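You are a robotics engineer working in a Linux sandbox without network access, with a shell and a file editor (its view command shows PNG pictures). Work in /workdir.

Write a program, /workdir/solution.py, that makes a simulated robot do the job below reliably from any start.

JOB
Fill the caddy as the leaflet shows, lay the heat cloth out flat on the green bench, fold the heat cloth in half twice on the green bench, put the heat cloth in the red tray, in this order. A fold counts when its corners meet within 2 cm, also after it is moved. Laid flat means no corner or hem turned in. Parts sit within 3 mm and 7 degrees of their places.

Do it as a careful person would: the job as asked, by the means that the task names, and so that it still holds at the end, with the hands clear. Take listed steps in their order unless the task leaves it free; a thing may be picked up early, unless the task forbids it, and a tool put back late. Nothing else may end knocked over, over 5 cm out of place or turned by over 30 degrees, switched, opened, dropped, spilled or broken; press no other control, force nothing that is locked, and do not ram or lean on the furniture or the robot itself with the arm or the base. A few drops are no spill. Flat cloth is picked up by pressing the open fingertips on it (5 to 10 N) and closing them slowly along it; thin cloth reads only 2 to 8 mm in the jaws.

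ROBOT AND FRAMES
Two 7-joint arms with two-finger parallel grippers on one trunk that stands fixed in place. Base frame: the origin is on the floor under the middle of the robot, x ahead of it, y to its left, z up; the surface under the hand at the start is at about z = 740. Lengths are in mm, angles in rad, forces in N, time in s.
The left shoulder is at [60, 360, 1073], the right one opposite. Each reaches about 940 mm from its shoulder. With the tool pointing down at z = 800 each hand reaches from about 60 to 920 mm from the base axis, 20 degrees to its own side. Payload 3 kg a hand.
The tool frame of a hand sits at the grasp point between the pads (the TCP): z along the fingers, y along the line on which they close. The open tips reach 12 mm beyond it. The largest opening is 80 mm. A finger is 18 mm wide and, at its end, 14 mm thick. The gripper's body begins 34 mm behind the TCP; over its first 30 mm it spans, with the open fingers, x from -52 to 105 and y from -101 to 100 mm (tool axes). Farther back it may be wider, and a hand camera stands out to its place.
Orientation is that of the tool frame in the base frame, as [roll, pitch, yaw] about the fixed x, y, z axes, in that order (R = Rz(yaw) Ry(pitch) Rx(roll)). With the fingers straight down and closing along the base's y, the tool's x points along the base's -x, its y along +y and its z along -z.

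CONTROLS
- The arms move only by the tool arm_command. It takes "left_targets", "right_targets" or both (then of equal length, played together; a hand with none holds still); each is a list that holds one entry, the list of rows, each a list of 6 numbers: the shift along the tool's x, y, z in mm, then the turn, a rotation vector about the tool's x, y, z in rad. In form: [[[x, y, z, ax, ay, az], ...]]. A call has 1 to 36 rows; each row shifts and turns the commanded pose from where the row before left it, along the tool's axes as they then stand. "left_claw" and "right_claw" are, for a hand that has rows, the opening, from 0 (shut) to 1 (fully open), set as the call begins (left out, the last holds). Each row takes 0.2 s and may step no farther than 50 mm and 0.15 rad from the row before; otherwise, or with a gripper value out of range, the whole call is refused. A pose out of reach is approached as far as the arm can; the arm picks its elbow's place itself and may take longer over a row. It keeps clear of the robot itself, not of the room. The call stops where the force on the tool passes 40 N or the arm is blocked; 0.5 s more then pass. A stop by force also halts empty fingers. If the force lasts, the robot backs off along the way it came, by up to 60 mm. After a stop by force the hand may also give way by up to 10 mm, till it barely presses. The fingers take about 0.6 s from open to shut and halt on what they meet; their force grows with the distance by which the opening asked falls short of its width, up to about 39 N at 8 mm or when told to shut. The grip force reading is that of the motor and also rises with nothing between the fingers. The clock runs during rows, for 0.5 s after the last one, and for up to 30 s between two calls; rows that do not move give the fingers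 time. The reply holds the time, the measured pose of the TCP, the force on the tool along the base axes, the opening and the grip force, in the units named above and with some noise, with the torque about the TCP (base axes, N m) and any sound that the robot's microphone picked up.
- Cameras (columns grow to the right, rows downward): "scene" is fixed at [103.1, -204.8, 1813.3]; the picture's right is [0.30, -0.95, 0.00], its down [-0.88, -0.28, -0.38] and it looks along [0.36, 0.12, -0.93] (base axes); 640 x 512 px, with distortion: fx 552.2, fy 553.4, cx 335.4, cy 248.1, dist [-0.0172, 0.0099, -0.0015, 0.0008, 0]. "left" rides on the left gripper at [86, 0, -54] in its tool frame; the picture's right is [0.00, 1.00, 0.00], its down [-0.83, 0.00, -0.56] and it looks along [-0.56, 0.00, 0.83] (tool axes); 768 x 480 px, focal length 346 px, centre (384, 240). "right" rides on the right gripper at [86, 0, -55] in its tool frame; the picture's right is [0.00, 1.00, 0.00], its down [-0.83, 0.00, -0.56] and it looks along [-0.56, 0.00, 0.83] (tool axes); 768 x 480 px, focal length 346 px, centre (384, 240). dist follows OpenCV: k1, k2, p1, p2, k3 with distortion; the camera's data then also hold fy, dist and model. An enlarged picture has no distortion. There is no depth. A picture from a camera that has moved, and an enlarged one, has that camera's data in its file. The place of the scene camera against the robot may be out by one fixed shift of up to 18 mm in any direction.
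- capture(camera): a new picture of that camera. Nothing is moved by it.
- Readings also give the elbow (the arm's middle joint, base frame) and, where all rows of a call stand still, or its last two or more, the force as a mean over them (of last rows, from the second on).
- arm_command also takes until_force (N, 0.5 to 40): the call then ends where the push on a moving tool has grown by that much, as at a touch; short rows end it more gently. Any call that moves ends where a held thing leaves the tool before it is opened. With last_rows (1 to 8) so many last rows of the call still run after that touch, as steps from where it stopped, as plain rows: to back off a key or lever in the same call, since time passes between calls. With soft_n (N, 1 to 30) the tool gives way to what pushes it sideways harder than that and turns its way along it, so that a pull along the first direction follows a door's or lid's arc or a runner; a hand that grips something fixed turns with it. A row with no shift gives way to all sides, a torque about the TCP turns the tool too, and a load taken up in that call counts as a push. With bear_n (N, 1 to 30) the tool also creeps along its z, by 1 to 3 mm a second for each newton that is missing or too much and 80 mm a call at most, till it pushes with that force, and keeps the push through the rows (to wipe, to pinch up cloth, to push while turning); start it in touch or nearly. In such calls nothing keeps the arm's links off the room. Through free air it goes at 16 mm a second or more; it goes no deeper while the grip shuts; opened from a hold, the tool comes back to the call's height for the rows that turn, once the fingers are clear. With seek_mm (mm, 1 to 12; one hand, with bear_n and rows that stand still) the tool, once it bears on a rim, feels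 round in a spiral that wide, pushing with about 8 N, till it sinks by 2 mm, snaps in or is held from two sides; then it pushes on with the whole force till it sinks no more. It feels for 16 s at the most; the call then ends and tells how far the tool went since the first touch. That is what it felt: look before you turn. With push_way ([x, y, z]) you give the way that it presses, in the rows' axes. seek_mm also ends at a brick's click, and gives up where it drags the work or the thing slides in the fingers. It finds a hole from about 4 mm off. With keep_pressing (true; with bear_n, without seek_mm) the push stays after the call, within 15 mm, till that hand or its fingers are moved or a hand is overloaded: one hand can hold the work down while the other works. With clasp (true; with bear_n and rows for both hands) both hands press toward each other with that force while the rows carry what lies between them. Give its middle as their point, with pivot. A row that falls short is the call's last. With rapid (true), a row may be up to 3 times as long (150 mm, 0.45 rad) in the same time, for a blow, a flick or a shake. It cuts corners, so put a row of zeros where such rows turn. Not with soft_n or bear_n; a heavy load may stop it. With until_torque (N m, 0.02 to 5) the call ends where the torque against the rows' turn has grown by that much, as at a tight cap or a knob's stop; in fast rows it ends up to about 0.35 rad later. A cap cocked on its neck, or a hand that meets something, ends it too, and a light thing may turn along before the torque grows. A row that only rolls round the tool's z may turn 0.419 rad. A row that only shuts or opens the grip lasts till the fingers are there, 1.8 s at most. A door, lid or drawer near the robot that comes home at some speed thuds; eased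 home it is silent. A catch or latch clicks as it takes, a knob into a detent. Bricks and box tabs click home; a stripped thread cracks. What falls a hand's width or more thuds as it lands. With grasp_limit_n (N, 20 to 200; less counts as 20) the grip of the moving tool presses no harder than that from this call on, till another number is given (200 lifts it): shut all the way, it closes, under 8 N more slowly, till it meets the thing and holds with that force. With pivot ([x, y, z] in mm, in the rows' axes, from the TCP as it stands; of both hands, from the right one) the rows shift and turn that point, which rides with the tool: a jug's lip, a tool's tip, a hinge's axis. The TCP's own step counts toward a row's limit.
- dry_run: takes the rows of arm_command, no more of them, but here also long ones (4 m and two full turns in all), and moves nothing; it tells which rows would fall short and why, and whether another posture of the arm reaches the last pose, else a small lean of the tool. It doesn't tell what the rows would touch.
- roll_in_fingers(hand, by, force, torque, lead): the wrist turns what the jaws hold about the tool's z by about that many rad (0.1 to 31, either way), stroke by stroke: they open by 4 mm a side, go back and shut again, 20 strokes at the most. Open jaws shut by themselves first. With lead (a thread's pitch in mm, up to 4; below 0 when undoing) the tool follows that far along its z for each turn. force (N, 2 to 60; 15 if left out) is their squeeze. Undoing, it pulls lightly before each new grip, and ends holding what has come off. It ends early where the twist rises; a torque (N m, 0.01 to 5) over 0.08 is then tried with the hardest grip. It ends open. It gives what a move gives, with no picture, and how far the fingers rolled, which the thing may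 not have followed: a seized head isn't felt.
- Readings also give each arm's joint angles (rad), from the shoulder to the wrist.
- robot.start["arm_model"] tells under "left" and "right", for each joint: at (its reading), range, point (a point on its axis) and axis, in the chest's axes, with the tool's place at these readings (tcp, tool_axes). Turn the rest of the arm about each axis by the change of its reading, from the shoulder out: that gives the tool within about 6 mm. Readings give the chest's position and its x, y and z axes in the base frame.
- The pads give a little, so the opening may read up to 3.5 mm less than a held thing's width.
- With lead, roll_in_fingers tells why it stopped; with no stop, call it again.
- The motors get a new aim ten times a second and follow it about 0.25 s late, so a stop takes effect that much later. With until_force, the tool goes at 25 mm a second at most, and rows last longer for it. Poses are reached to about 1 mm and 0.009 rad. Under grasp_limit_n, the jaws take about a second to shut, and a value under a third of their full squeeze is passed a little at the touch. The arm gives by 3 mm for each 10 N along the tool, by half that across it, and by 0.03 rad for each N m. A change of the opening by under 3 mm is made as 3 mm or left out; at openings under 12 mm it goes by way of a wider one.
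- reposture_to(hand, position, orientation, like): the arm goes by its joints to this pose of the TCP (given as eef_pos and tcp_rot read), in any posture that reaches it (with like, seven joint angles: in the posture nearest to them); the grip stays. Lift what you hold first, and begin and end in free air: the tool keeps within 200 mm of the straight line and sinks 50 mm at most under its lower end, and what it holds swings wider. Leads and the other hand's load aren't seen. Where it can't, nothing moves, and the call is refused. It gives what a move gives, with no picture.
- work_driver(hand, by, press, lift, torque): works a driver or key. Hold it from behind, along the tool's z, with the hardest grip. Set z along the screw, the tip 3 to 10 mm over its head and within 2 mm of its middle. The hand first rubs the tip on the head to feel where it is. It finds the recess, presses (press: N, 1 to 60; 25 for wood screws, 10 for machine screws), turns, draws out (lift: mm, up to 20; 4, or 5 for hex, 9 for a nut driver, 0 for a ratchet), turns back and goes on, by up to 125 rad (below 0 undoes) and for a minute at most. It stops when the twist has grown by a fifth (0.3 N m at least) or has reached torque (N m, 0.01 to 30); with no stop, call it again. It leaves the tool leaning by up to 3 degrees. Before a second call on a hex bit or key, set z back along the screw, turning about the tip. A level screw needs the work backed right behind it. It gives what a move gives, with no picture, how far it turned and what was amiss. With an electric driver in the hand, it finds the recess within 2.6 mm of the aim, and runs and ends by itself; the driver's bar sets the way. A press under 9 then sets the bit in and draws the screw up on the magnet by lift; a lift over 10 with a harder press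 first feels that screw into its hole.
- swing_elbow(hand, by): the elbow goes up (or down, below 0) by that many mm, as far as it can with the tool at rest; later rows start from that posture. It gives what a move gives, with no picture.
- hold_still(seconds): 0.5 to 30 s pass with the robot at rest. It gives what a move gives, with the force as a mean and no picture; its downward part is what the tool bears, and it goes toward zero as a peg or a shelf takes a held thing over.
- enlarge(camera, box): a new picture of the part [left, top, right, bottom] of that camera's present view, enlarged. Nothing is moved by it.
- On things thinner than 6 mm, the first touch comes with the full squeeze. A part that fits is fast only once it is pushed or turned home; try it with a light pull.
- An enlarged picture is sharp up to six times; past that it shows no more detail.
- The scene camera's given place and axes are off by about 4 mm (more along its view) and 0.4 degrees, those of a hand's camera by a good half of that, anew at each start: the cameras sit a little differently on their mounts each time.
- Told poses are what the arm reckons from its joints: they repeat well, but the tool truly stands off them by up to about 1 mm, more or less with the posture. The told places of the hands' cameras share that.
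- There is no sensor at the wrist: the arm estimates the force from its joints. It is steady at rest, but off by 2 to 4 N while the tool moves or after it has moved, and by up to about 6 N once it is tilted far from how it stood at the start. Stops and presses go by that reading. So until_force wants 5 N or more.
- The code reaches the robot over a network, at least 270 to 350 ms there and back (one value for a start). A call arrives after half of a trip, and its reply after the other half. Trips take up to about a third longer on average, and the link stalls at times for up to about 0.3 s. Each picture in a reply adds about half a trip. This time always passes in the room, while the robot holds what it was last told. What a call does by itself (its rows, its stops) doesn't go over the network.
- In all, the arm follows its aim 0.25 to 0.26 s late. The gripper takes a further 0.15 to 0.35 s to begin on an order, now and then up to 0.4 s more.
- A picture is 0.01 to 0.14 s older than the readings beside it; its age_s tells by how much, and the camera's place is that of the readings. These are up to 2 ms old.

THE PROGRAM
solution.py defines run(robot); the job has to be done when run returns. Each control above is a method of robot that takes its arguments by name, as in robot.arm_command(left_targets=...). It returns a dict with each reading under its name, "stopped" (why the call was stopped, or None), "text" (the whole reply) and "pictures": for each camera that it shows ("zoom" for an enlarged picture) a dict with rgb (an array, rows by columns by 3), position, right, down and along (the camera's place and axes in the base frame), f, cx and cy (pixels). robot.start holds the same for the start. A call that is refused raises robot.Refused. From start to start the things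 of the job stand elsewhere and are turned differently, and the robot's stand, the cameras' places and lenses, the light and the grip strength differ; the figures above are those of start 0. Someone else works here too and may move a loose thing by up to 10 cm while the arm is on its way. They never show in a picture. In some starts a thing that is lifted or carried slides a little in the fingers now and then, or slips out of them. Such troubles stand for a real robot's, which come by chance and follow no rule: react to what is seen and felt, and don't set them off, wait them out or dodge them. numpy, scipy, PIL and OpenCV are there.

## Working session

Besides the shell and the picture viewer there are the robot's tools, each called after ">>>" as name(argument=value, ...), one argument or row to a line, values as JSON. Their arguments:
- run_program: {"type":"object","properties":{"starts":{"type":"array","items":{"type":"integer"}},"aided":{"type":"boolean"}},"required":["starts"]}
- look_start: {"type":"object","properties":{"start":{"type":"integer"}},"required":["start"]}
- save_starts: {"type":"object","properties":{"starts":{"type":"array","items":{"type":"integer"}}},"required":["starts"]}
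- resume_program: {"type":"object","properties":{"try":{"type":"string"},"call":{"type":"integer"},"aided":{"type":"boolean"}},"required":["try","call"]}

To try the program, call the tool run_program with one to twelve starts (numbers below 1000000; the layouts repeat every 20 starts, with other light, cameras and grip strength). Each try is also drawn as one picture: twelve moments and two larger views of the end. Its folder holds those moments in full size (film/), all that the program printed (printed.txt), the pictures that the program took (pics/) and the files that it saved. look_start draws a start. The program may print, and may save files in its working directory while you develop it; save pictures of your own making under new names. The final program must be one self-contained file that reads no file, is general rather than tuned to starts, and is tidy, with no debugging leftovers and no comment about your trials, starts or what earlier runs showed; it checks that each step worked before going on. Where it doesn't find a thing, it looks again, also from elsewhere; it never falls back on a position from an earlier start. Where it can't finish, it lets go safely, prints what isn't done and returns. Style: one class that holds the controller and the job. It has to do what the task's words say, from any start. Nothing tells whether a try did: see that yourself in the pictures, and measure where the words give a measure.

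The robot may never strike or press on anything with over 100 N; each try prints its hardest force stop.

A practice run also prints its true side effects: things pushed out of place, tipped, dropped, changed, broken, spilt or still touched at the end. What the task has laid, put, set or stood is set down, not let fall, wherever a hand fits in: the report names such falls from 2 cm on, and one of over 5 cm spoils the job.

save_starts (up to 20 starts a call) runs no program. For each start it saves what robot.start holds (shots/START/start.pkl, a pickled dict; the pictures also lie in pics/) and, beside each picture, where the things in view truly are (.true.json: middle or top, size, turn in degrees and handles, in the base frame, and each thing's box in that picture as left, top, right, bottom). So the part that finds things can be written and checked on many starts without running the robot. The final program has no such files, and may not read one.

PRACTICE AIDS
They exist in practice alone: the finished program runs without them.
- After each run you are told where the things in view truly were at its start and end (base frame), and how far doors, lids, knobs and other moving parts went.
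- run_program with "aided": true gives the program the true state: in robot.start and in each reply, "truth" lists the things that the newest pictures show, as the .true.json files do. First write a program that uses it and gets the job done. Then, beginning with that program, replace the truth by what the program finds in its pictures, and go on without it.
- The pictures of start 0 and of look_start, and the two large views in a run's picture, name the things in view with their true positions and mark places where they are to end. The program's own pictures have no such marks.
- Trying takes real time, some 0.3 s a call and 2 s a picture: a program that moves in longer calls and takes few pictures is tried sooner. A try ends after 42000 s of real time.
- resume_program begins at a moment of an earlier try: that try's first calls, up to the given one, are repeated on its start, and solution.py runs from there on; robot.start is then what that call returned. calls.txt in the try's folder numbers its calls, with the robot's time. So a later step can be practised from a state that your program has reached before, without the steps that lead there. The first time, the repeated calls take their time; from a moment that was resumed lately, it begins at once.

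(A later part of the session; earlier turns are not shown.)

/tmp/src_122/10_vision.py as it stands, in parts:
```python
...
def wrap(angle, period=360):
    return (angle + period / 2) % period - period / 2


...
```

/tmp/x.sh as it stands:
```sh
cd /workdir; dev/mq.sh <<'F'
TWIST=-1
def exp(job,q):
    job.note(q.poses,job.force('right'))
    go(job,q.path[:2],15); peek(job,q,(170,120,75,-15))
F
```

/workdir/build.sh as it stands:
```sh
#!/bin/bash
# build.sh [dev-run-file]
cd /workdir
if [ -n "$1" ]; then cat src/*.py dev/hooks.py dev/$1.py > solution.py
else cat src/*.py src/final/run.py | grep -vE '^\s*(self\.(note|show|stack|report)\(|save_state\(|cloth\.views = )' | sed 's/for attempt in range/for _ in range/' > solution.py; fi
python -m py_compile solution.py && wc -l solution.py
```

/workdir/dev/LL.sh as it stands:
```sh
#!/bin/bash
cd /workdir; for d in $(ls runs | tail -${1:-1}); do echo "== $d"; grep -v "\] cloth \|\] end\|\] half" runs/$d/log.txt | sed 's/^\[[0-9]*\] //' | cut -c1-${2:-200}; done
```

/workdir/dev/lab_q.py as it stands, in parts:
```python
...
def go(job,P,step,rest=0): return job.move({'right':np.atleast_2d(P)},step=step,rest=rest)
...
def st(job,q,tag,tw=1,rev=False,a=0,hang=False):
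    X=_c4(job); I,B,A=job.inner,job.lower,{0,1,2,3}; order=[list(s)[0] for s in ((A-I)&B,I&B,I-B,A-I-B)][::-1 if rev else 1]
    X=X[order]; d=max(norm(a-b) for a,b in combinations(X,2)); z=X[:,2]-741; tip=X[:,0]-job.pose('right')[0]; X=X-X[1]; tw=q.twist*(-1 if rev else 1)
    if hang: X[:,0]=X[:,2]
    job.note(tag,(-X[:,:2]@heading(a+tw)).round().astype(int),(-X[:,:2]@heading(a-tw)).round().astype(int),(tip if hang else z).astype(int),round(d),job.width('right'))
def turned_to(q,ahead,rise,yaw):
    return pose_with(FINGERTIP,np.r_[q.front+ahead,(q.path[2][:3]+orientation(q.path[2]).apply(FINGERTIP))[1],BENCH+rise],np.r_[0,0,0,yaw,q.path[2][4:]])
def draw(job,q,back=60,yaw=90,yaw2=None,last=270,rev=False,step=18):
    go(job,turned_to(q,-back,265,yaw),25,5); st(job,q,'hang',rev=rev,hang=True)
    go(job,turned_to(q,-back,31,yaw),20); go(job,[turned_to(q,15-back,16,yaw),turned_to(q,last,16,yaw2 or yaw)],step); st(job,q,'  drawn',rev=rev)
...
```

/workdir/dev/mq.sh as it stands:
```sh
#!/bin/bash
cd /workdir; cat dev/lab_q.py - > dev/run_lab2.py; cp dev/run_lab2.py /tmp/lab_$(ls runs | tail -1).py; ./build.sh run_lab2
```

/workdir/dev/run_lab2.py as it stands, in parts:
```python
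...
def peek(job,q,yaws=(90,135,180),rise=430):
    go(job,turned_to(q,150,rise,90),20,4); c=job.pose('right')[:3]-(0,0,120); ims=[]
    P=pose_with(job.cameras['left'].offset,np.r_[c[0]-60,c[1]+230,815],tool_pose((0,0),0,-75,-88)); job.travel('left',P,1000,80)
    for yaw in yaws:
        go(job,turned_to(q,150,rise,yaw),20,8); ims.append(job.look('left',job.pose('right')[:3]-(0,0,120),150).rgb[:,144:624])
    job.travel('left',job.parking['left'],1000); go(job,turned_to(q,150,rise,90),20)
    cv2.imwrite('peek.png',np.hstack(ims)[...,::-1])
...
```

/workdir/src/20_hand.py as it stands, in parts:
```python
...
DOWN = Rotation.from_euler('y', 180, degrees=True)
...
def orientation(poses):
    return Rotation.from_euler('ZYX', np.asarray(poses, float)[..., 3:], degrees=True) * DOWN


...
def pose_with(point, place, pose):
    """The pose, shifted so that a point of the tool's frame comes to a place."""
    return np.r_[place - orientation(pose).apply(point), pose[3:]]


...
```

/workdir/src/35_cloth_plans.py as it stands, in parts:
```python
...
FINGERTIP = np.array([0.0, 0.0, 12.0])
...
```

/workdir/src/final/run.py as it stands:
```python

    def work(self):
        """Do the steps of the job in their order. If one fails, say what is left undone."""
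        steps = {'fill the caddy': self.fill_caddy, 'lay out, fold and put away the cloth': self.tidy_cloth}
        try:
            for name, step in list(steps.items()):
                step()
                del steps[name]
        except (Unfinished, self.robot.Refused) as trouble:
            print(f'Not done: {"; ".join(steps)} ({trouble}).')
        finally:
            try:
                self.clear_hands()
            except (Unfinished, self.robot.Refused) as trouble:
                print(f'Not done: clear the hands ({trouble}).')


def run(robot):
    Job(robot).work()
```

>>> resume_program(
  try="123_start201",
  call=292,
  aided=true,
)

```text
start 201: the program ran to its end; ended at 739 s after 27 calls; force stops 0; side effects: kit tray was pushed out of place; heat cloth is still touched; picture: runs/126_start201/film.png
truly, at the start (base frame, mm): wooden caddy middle [622.0, 442.0, 757.0], turned 170.0 degrees; green stringer tube middle [615.0, 309.0, 797.0], turned -89.0 degrees; red stringer tube middle [674.0, 297.0, 797.0], turned -68.0 degrees; blue stringer tube middle [591.0, 164.0, 797.0], turned -65.0 degrees; black stringer tube middle [718.0, 58.0, 797.0], turned -79.0 degrees; short candle middle [504.0, 272.0, 779.0], turned -123.0 degrees; short candle middle [383.0, 342.0, 779.0], turned -121.0 degrees; candle block middle [603.0, 235.0, 765.0], turned 101.0 degrees; glue bottle middle [425.0, 175.0, 784.0], turned -49.0 degrees; heat cloth middle [546.0, -106.0, 760.0], its own corners [[539.0, -5.0, 741.0], [491.0, -136.0, 753.0], [505.0, -260.0, 762.0], [667.0, -60.0, 741.0]], 37% lying open; green bench top [670.0, -57.0, 740.0], turned 90.0 degrees; kit tray top [540.0, -435.0, 744.0], turned -90.0 degrees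; red tray middle [540.0, -435.0, 755.0], turned -90.0 degrees; leaflet middle [867.0, 215.0, 873.0], turned -89.0 degrees
truly, at the end (base frame, mm): wooden caddy middle [625.0, 442.0, 757.0], turned 169.0 degrees; green stringer tube middle [557.0, 426.0, 805.0], turned -90.0 degrees; red stringer tube middle [682.0, 403.0, 805.0], turned -68.0 degrees; blue stringer tube middle [599.0, 418.0, 805.0], turned -65.0 degrees; black stringer tube middle [640.0, 412.0, 805.0], turned -80.0 degrees; short candle middle [649.0, 466.0, 787.0], turned -101.0 degrees; short candle middle [690.0, 459.0, 787.0], turned -116.0 degrees; candle block middle [612.0, 474.0, 773.0], turned 170.0 degrees; glue bottle middle [572.0, 482.0, 792.0], turned -50.0 degrees; heat cloth middle [475.0, -46.0, 1065.0], its own corners [[453.0, -39.0, 957.0], [454.0, -59.0, 953.0], [465.0, -62.0, 958.0], [468.0, -40.0, 962.0]], 10% lying open; green bench top [670.0, -57.0, 740.0], turned 90.0 degrees; kit tray top [541.0, -523.0, 744.0], turned -90.0 degrees
[ WARN:0@132.380] global loadsave.cpp:1063 imwrite_ Unsupported depth image for selected encoder is fallbacked to CV_8U.
```

```bash
bash /tmp/x.sh
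```

```text
2324 solution.py
```

>>> resume_program(
  try="123_start201",
  call=292,
  aided=true,
)

```text
start 201: the program ran to its end; ended at 743 s after 27 calls; force stops 0; side effects: kit tray was pushed out of place; heat cloth is still touched; picture: runs/127_start201/film.png
truly, at the start (base frame, mm): wooden caddy middle [622.0, 442.0, 757.0], turned 170.0 degrees; green stringer tube middle [615.0, 309.0, 797.0], turned -89.0 degrees; red stringer tube middle [674.0, 297.0, 797.0], turned -68.0 degrees; blue stringer tube middle [591.0, 164.0, 797.0], turned -65.0 degrees; black stringer tube middle [718.0, 58.0, 797.0], turned -79.0 degrees; short candle middle [504.0, 272.0, 779.0], turned -123.0 degrees; short candle middle [383.0, 342.0, 779.0], turned -121.0 degrees; candle block middle [603.0, 235.0, 765.0], turned 101.0 degrees; glue bottle middle [425.0, 175.0, 784.0], turned -49.0 degrees; heat cloth middle [546.0, -106.0, 760.0], its own corners [[539.0, -5.0, 741.0], [491.0, -136.0, 753.0], [505.0, -260.0, 762.0], [667.0, -60.0, 741.0]], 37% lying open; green bench top [670.0, -57.0, 740.0], turned 90.0 degrees; kit tray top [540.0, -435.0, 744.0], turned -90.0 degrees; red tray middle [540.0, -435.0, 755.0], turned -90.0 degrees; leaflet middle [867.0, 215.0, 873.0], turned -89.0 degrees
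truly, at the end (base frame, mm): wooden caddy middle [625.0, 442.0, 757.0], turned 169.0 degrees; green stringer tube middle [557.0, 426.0, 805.0], turned -90.0 degrees; red stringer tube middle [682.0, 403.0, 805.0], turned -68.0 degrees; blue stringer tube middle [599.0, 418.0, 805.0], turned -65.0 degrees; black stringer tube middle [640.0, 412.0, 805.0], turned -80.0 degrees; short candle middle [649.0, 466.0, 787.0], turned -101.0 degrees; short candle middle [690.0, 459.0, 787.0], turned -116.0 degrees; candle block middle [612.0, 474.0, 773.0], turned 170.0 degrees; glue bottle middle [572.0, 482.0, 792.0], turned -50.0 degrees; heat cloth middle [474.0, -24.0, 1066.0], its own corners [[490.0, -31.0, 958.0], [491.0, 4.0, 955.0], [480.0, -7.0, 959.0], [480.0, -31.0, 963.0]], 10% lying open; green bench top [670.0, -57.0, 740.0], turned 90.0 degrees; kit tray top [541.0, -523.0, 744.0], turned -90.0 degrees
[ WARN:0@148.348] global loadsave.cpp:1063 imwrite_ Unsupported depth image for selected encoder is fallbacked to CV_8U.
```

```bash
cd /workdir && dev/LL.sh 2; python -c "
import cv2,numpy as np
a=np.vstack([cv2.imread(f'runs/{r}_start201/peek.png') for r in (126,127)]); cv2.imwrite('v/m.png',a)"
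```

```text
== 126_start201
pinch [('right', (758.5), 4.0, 22.0)]
{'right': ([422.49, -73.53, 754.53,  -1.  , -22.  ,   0.  ])} [ 1.7 -1.5  0.5]
== 127_start201
pinch [('right', (758.3), 3.5, 18.3)]
{'right': ([422.49, -73.53, 754.53, 179.  ,  22.  ,   0.  ])} [ 1.7 -0.5  0.5]
```

View /workdir/v/m.png

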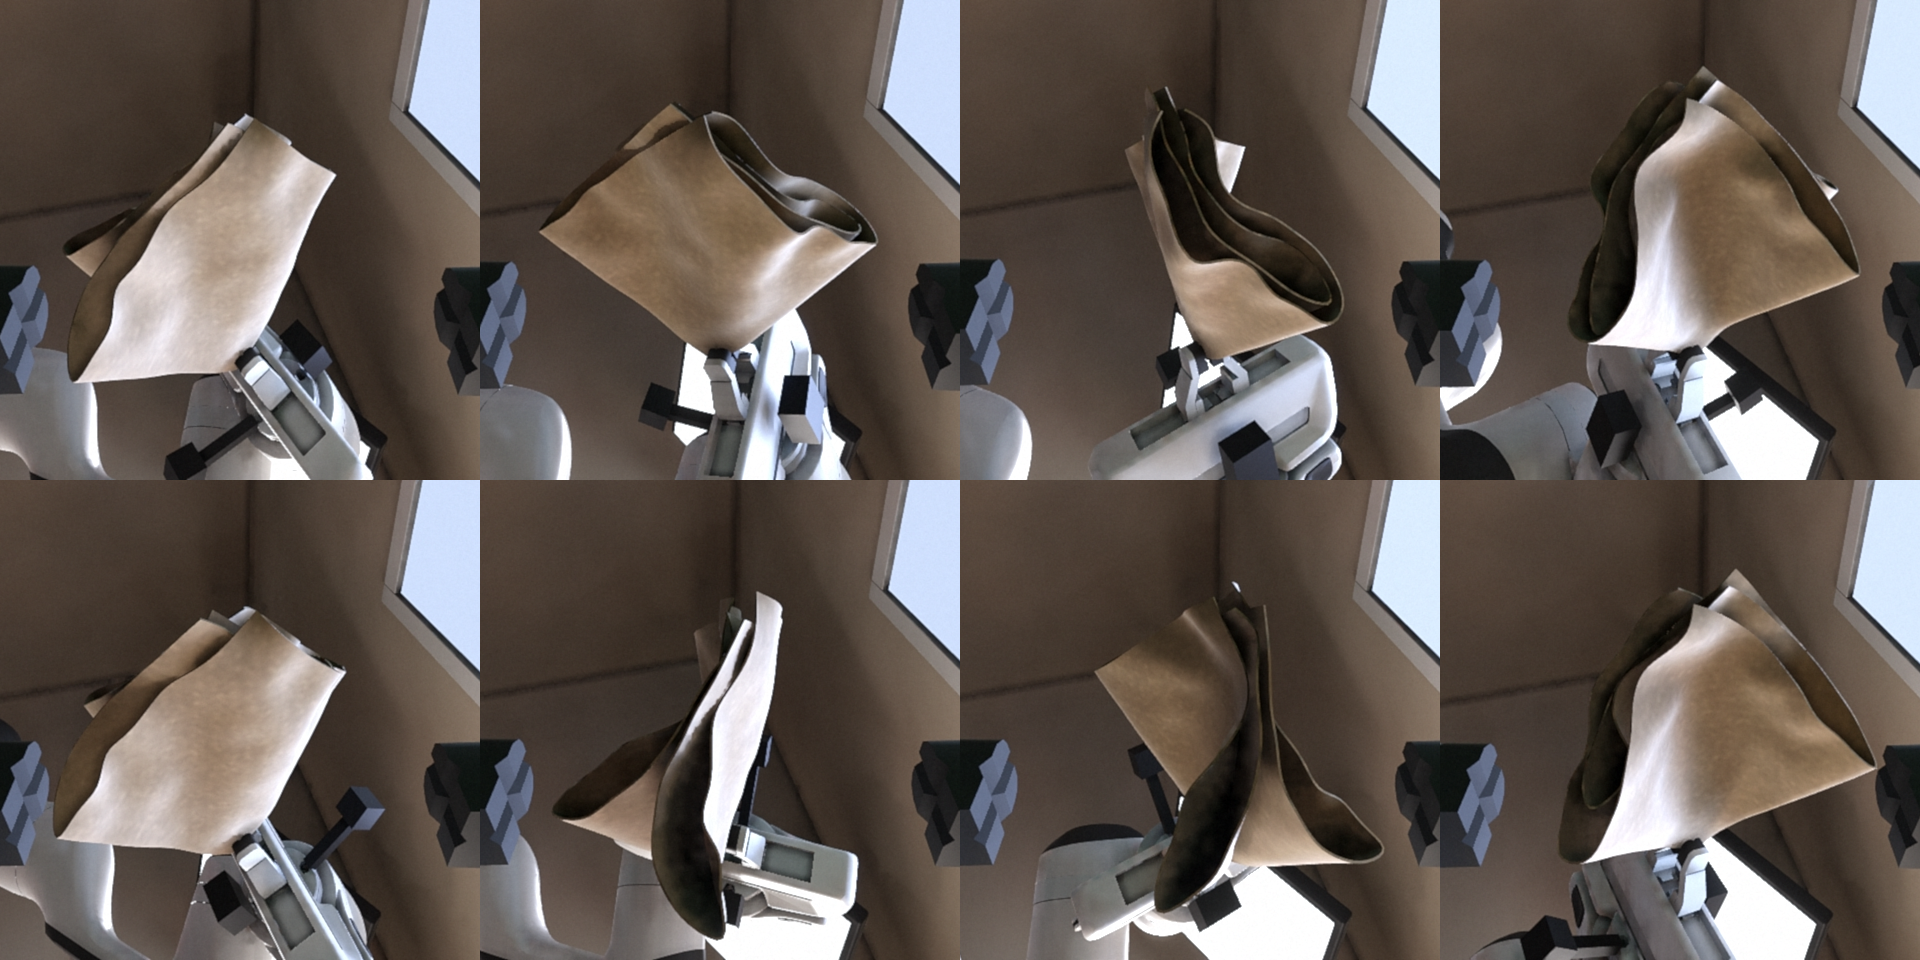

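```bash
cd /workdir && cat >> dev/lab_q.py <<'E'
def tilt(q,ahead,rise,about_y=0,about_x=0,yaw=90):
    P=turned_to(q,ahead,rise,yaw); tip=P[:3]+orientation(P).apply(FINGERTIP)
    R=Rotation.from_euler('yx',[about_y,about_x],degrees=True)*orientation(P); e=(R*DOWN.inv()).as_euler('ZYX',degrees=True); e[0]=yaw+wrap(e[0]-yaw)
    return pose_with(FINGERTIP,tip,np.r_[0,0,0,e])
E
dev/mq.sh <<'E'
TWIST=1
def exp(job,q):
    go(job,q.path[:2],15)
    for a,b in ((0,0),(45,0),(0,0),(-45,0),(0,0),(0,25),(0,0),(0,-25),(0,0),(60,0),(0,0)):
        go(job,tilt(q,100,330,a,b),20,8); st(job,q,f'{a} {b}',hang=True)
    draw(job,q)
E
```

```text
2330 solution.py
```

>>> resume_program(
  try="123_start201",
  call=292,
  aided=true,
)

```text
start 201: the program ran to its end; ended at 784 s after 46 calls; force stops 0; side effects: kit tray was pushed out of place; heat cloth is still touched; picture: runs/128_start201/film.png
truly, at the start (base frame, mm): wooden caddy middle [622.0, 442.0, 757.0], turned 170.0 degrees; green stringer tube middle [615.0, 309.0, 797.0], turned -89.0 degrees; red stringer tube middle [674.0, 297.0, 797.0], turned -68.0 degrees; blue stringer tube middle [591.0, 164.0, 797.0], turned -65.0 degrees; black stringer tube middle [718.0, 58.0, 797.0], turned -79.0 degrees; short candle middle [504.0, 272.0, 779.0], turned -123.0 degrees; short candle middle [383.0, 342.0, 779.0], turned -121.0 degrees; candle block middle [603.0, 235.0, 765.0], turned 101.0 degrees; glue bottle middle [425.0, 175.0, 784.0], turned -49.0 degrees; heat cloth middle [546.0, -106.0, 760.0], its own corners [[539.0, -5.0, 741.0], [491.0, -136.0, 753.0], [505.0, -260.0, 762.0], [667.0, -60.0, 741.0]], 37% lying open; green bench top [670.0, -57.0, 740.0], turned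 90.0 degrees; kit tray top [540.0, -435.0, 744.0], turned -90.0 degrees; red tray middle [540.0, -435.0, 755.0], turned -90.0 degrees; leaflet middle [867.0, 215.0, 873.0], turned -89.0 degrees
truly, at the end (base frame, mm): wooden caddy middle [625.0, 442.0, 757.0], turned 169.0 degrees; green stringer tube middle [557.0, 426.0, 805.0], turned -90.0 degrees; red stringer tube middle [682.0, 403.0, 805.0], turned -68.0 degrees; blue stringer tube middle [599.0, 418.0, 805.0], turned -65.0 degrees; black stringer tube middle [640.0, 412.0, 805.0], turned -80.0 degrees; short candle middle [649.0, 466.0, 787.0], turned -101.0 degrees; short candle middle [690.0, 459.0, 787.0], turned -116.0 degrees; candle block middle [612.0, 474.0, 773.0], turned 170.0 degrees; glue bottle middle [572.0, 482.0, 792.0], turned -50.0 degrees; heat cloth middle [504.0, -40.0, 744.0], its own corners [[393.0, -31.0, 744.0], [390.0, -39.0, 744.0], [395.0, -37.0, 742.0], [393.0, -34.0, 741.0]], 26% lying open; green bench top [670.0, -57.0, 740.0], turned 90.0 degrees; kit tray top [541.0, -523.0, 744.0], turned -90.0 degrees; leaflet middle [867.0, 215.0, 873.0], turned -89.0 degrees
```

```bash
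cd /workdir && dev/LL.sh 1
```

```text
== 128_start201
pinch [('right', (757.1), 5.7, 3.0)]
pinch [('right', (757.2), 5.5, 3.9)]
pinch [('right', (757.3), 5.3, 5.4)]
0 0 [-20   0  -4 -21] [10  0 12 18] [ -6 -11 -22 -32] 35 5.1
45 0 [-24   0  -3 -23] [13  0  3  4] [-30 -51 -62 -75] 46 4.8
0 0 [-23   0   0 -19] [12  0  7 15] [ -9 -13 -24 -38] 35 4.8
-45 0 [-25   0  -1 -23] [11  0 14 24] [30 26 16  2] 41 4.6
0 0 [-26   0   1 -21] [16  0  8 17] [ -9  -8 -21 -32] 36 4.4
0 25 [-27   0  -4 -28] [ 7  0  9 16] [  0 -18 -27 -27] 36 4.4
0 0 [-25   0   2 -22] [16  0  5 18] [-13  -7 -19 -37] 41 4.4
0 -25 [-12   0   8  -4] [ 1  0 -4  4] [-24   3  -3 -33] 37 4.4
0 0 [-27   0   1 -23] [17  0  6 18] [-14 -14 -25 -43] 41 4.4
60 0 [-28   0   3 -19] [16  0 -6 -5] [-46 -61 -68 -92] 51 4.4
0 0 [-26   0   6 -19] [16  0  0 15] [-15 -11 -21 -39] 37 4.2
hang [-26   0   6 -20] [15  0  0 16] [-23 -16 -26 -43] 37 4.2
  drawn [-1  0  5 -3] [4 0 2 6] [0 1 3 3] 9 2.9
```

```bash
cd /workdir && ls && wc -l src/*.py src/final/run.py dev/hooks.py
```

```text
__pycache__
build.sh
data
dev
pics
runs
shots
solution.py
src
start0
v
   501 src/10_vision.py
   164 src/20_hand.py
   217 src/30_cloth_vision.py
   323 src/35_cloth_plans.py
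   175 src/40_control.py
   308 src/50_caddy.py
   280 src/60_cloth.py
   176 src/70_fold.py
    19 src/final/run.py
   115 dev/hooks.py
  2278 total
```

```bash
cd /workdir && cat src/70_fold.py
```

```text
    # ------------------------------------------------------------ folding the cloth

    def lay_folded(self, paths, legs):
        """Lead the held cloth along paths, in legs of (poses, step, rest). False if it was lost or the way was barred."""
        first = 0
        for count, step, rest in legs:
            if not all(map(self.has_cloth, paths)):
                self.put_cloth_down()
                return False
            if not self.move({hand: path[first:first + count] for hand, path in paths.items()}, step=step, rest=rest):
                self.put_cloth_down()
                return False
            first += count
            self.stack(paths, first)
        return True

    def halve(self, cloth):
        """Make the first fold: lift the cloth by its middle line and lay the hanging halves down together.

        Gives the pose at which it was laid, which points at the crease. None if it failed.
        """
        hands = list(SHOULDERS)
        plan = self.approach(halving_plans(find_middles(cloth)[0], self.free_room, self.obstacles()))
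        self.show(cloth, plan, 'HALVE')
        if plan is None:
            self.relay(cloth, find_holds(cloth))
            return None
        self.note('halve to', plan.place, self.mark('inner', plan.below))
        if len(self.pinch(plan.poses, dict.fromkeys(hands, 4))) < 2:
            self.undo_pinch(plan.poses, 45)
            self.rise(hands)
            return None
        if not self.lay_folded(plan.paths, ((1, 15, 0), (2, 25, 4), (2, 35, 0), (2, 18, 0))):
            return None
        self.grip(hands, 30, rows=2)
        self.move({hand: path[7] for hand, path in plan.paths.items()}, step=5)
        self.grip(hands, 0, rows=2)
        self.move({hand: path[8:] for hand, path in plan.paths.items()}, step=3, rest=2)
        self.note('ironed', self.truth())
        self.rise(hands)
        return plan.place

    def quarter(self, cloth, crease):
        """Make the second fold, with one hand at the first crease, where a pinch takes both layers.

        It ends beside the tray's own place and points at it. Gives the plan, or None if it failed.
        """
        middle, inward = side_toward(cloth, crease)
        tracks = drawing_tracks(self.bench[:, 0].min(), self.tray_home, self.room_at)
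        plan = self.approach(plan for lean in (22, 11, 33, 0)
                             for plan in quartering_plans(middle, inward, tracks, lean, self.obstacles())[:12])
        self.show(cloth, plan, 'QUARTER')
        if plan is None:
            return None
        hand, = plan.poses
        self.note('quarter to', plan.place, hand, plan.poses[hand], plan.paths[hand][2], self.mark('lower', plan.poses[hand][3] - plan.paths[hand][2][3], plan))
        for nearer, force in ((0, 7), (4, 9), (7, 7)):
            poses = {hand: plan.poses[hand] - np.r_[inward * nearer, 0, 0, 0, 0]}
            if self.pinch(poses, {hand: 10}, force) and 2.8 < self.width(hand) < 6.5:
                break
            self.undo_pinch(poses, 42)
        else:
            self.rise([hand])
            return None
        if not self.lay_folded(plan.paths, ((2, 15, 0), (1, 25, 6), (13, 12, 0), (2, 18, 0), (8, 14, 0), (5, 4, 3))):
            return None
        self.release([hand], 18)
        self.note('quartered', self.truth())
        return plan

    def stow(self, cloth, angle, twist):
        """Take the folded cloth by the fin at its closed corner, and draw it over the rim into the tray.

        First the tray is brought back, as far as it leaves room for the fingers.
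        Gives the pose at which the cloth should then lie, which points at the closed corner.
        """
        corners = fit_quadrangle(cloth.outline)
        corner, outward = corners[(corners @ heading(angle)).argmax()], -side_toward(cloth, angle + twist)[1]
        angle = bearing(outward) - twist
        foot = corner - heading(angle - twist) * 19 - outward * 14
        self.note('fin', foot, 'corner', corner, 'angle', angle)
        self.slide_tray(np.clip(self.tray_home[1] + 128 - min(corner[1], foot[1] + 46 * outward[1]), 0, 52))
        plan = self.approach(stowing_plans(foot, outward, angle, self.tray))
        self.show(cloth, plan, 'STOW')
        if plan is None:
            return np.append(cloth.centre, angle)
        pose, path = plan.poses['right'], plan.paths['right']
        if self.move({'right': pose + (0, 0, 25, 0, 0, 0)}, step=20) and self.move({'right': pose}, step=5, rest=2):
            for opening, back in ((24, 5), (13, 10)):
                self.move({'right': pose - np.r_[outward * back, 0, 0, 0, 0]}, step=3, opening=opening, rest=1)
            self.move({'right': plan.grip}, step=3, rest=1)
            self.shut(['right'])
            self.note('fin held', self.width('right'), self.truth())
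        if self.has_cloth('right') and self.width('right') > 2.8:
            if self.move({'right': path[:-1]}, step=16) and self.has_cloth('right'):
                self.move({'right': path[-1]}, step=6, rest=1)
        self.note('drawn', self.width('right'), self.truth(), path[-1])
        end = self.pose('right')
        angle += end[3] - plan.grip[3]
        self.release(['right'], 18)
        return np.append(end[:2] - heading(angle) * 95, angle)

    def slide_tray(self, aside):
        """Push the tray with the open fingers, till it stands so far to the right of its own place.

        They push its left wall, or, for a short way back, its right one from outside.
        """
        for _ in range(3):
            shift = turned(self.tray_home[:2] - (0, aside) - self.tray[:2], -self.tray[2])[1]
            if abs(shift) < 9:
                return
            way, wall = np.sign(shift), -113 if shift > 0 and self.tray[1] > self.tray_home[1] - 65 else 113
            start, end, clear = (tool_pose(placed((0, wall - 11 * way + y), self.tray), BENCH + 26, self.tray[2] + 90)
                                 for y in (-14 * way, shift, shift - 8 * way))
            self.park('left')
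            self.reach('right', raised(start, 830), 950, 70)
            if self.move({'right': start}, step=5, until_force=10):
                self.move({'right': [end, clear]}, step=8)
            self.rise(['right'])
            self.see_tray()
            self.note('tray', self.tray, self.tray_home, aside)

    def make_room(self):
        """Slide the tray aside for a while, and choose where to spread the cloth."""
        self.slide_tray(90)
        self.square = work_square(self.free_room, self.obstacles())
        self.note('square', self.square, self.tray)

    def fold_and_stow(self, cloth):
        """Fold the flat cloth twice and put it in the tray. False as soon as a step has gone wrong."""
        place = self.halve(cloth)
        if place is None:
            return False
        cloth = self.see_cloth(place[:2])
        self.report(cloth, CLOTH, place[2])
        plan = is_folded(cloth, CLOTH, place[2]) and self.quarter(cloth, place[2])
        if plan:
            place = plan.place
            for last in (False, False, True):
                cloth = self.see_cloth(place[:2])
                self.report(cloth, CLOTH / 2, place[2])
                if not is_folded(cloth, CLOTH / 2, place[2]):
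                    break
                if np.abs(turned(cloth.outline - self.tray[:2], -self.tray[2])).max() < 118:
                    return True
                if not last:
                    place = self.stow(cloth, place[2], plan.twist)
        self.unfold(place)
        return False

    def tidy_cloth(self):
        """Spread the cloth, fold it twice and put it in the tray. After a mishap, spread it anew."""
        self.see_tray()
        for hand in SHOULDERS:
            self.align_camera(hand)
        self.see_tray()
        self.tray_home = self.tray
        self.make_room()
        for attempt in range(8):
            self.note('ATTEMPT', attempt)
            cloth = self.spread_cloth()
            save_state(self)
            if self.fold_and_stow(cloth):
                return
        raise Unfinished('the cloth is not folded and in the tray')

    def clear_hands(self):
        """Set down whatever is still held, bring the tray back to its place, and take the hands away."""
        if self.square is not None:
            self.put_cloth_down()
            self.slide_tray(0)
        elif self.held and self.holds(self.held):
            self.set_down(self.held, self.pose('left')[4])
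        for hand in SHOULDERS:
            self.park(hand)
```

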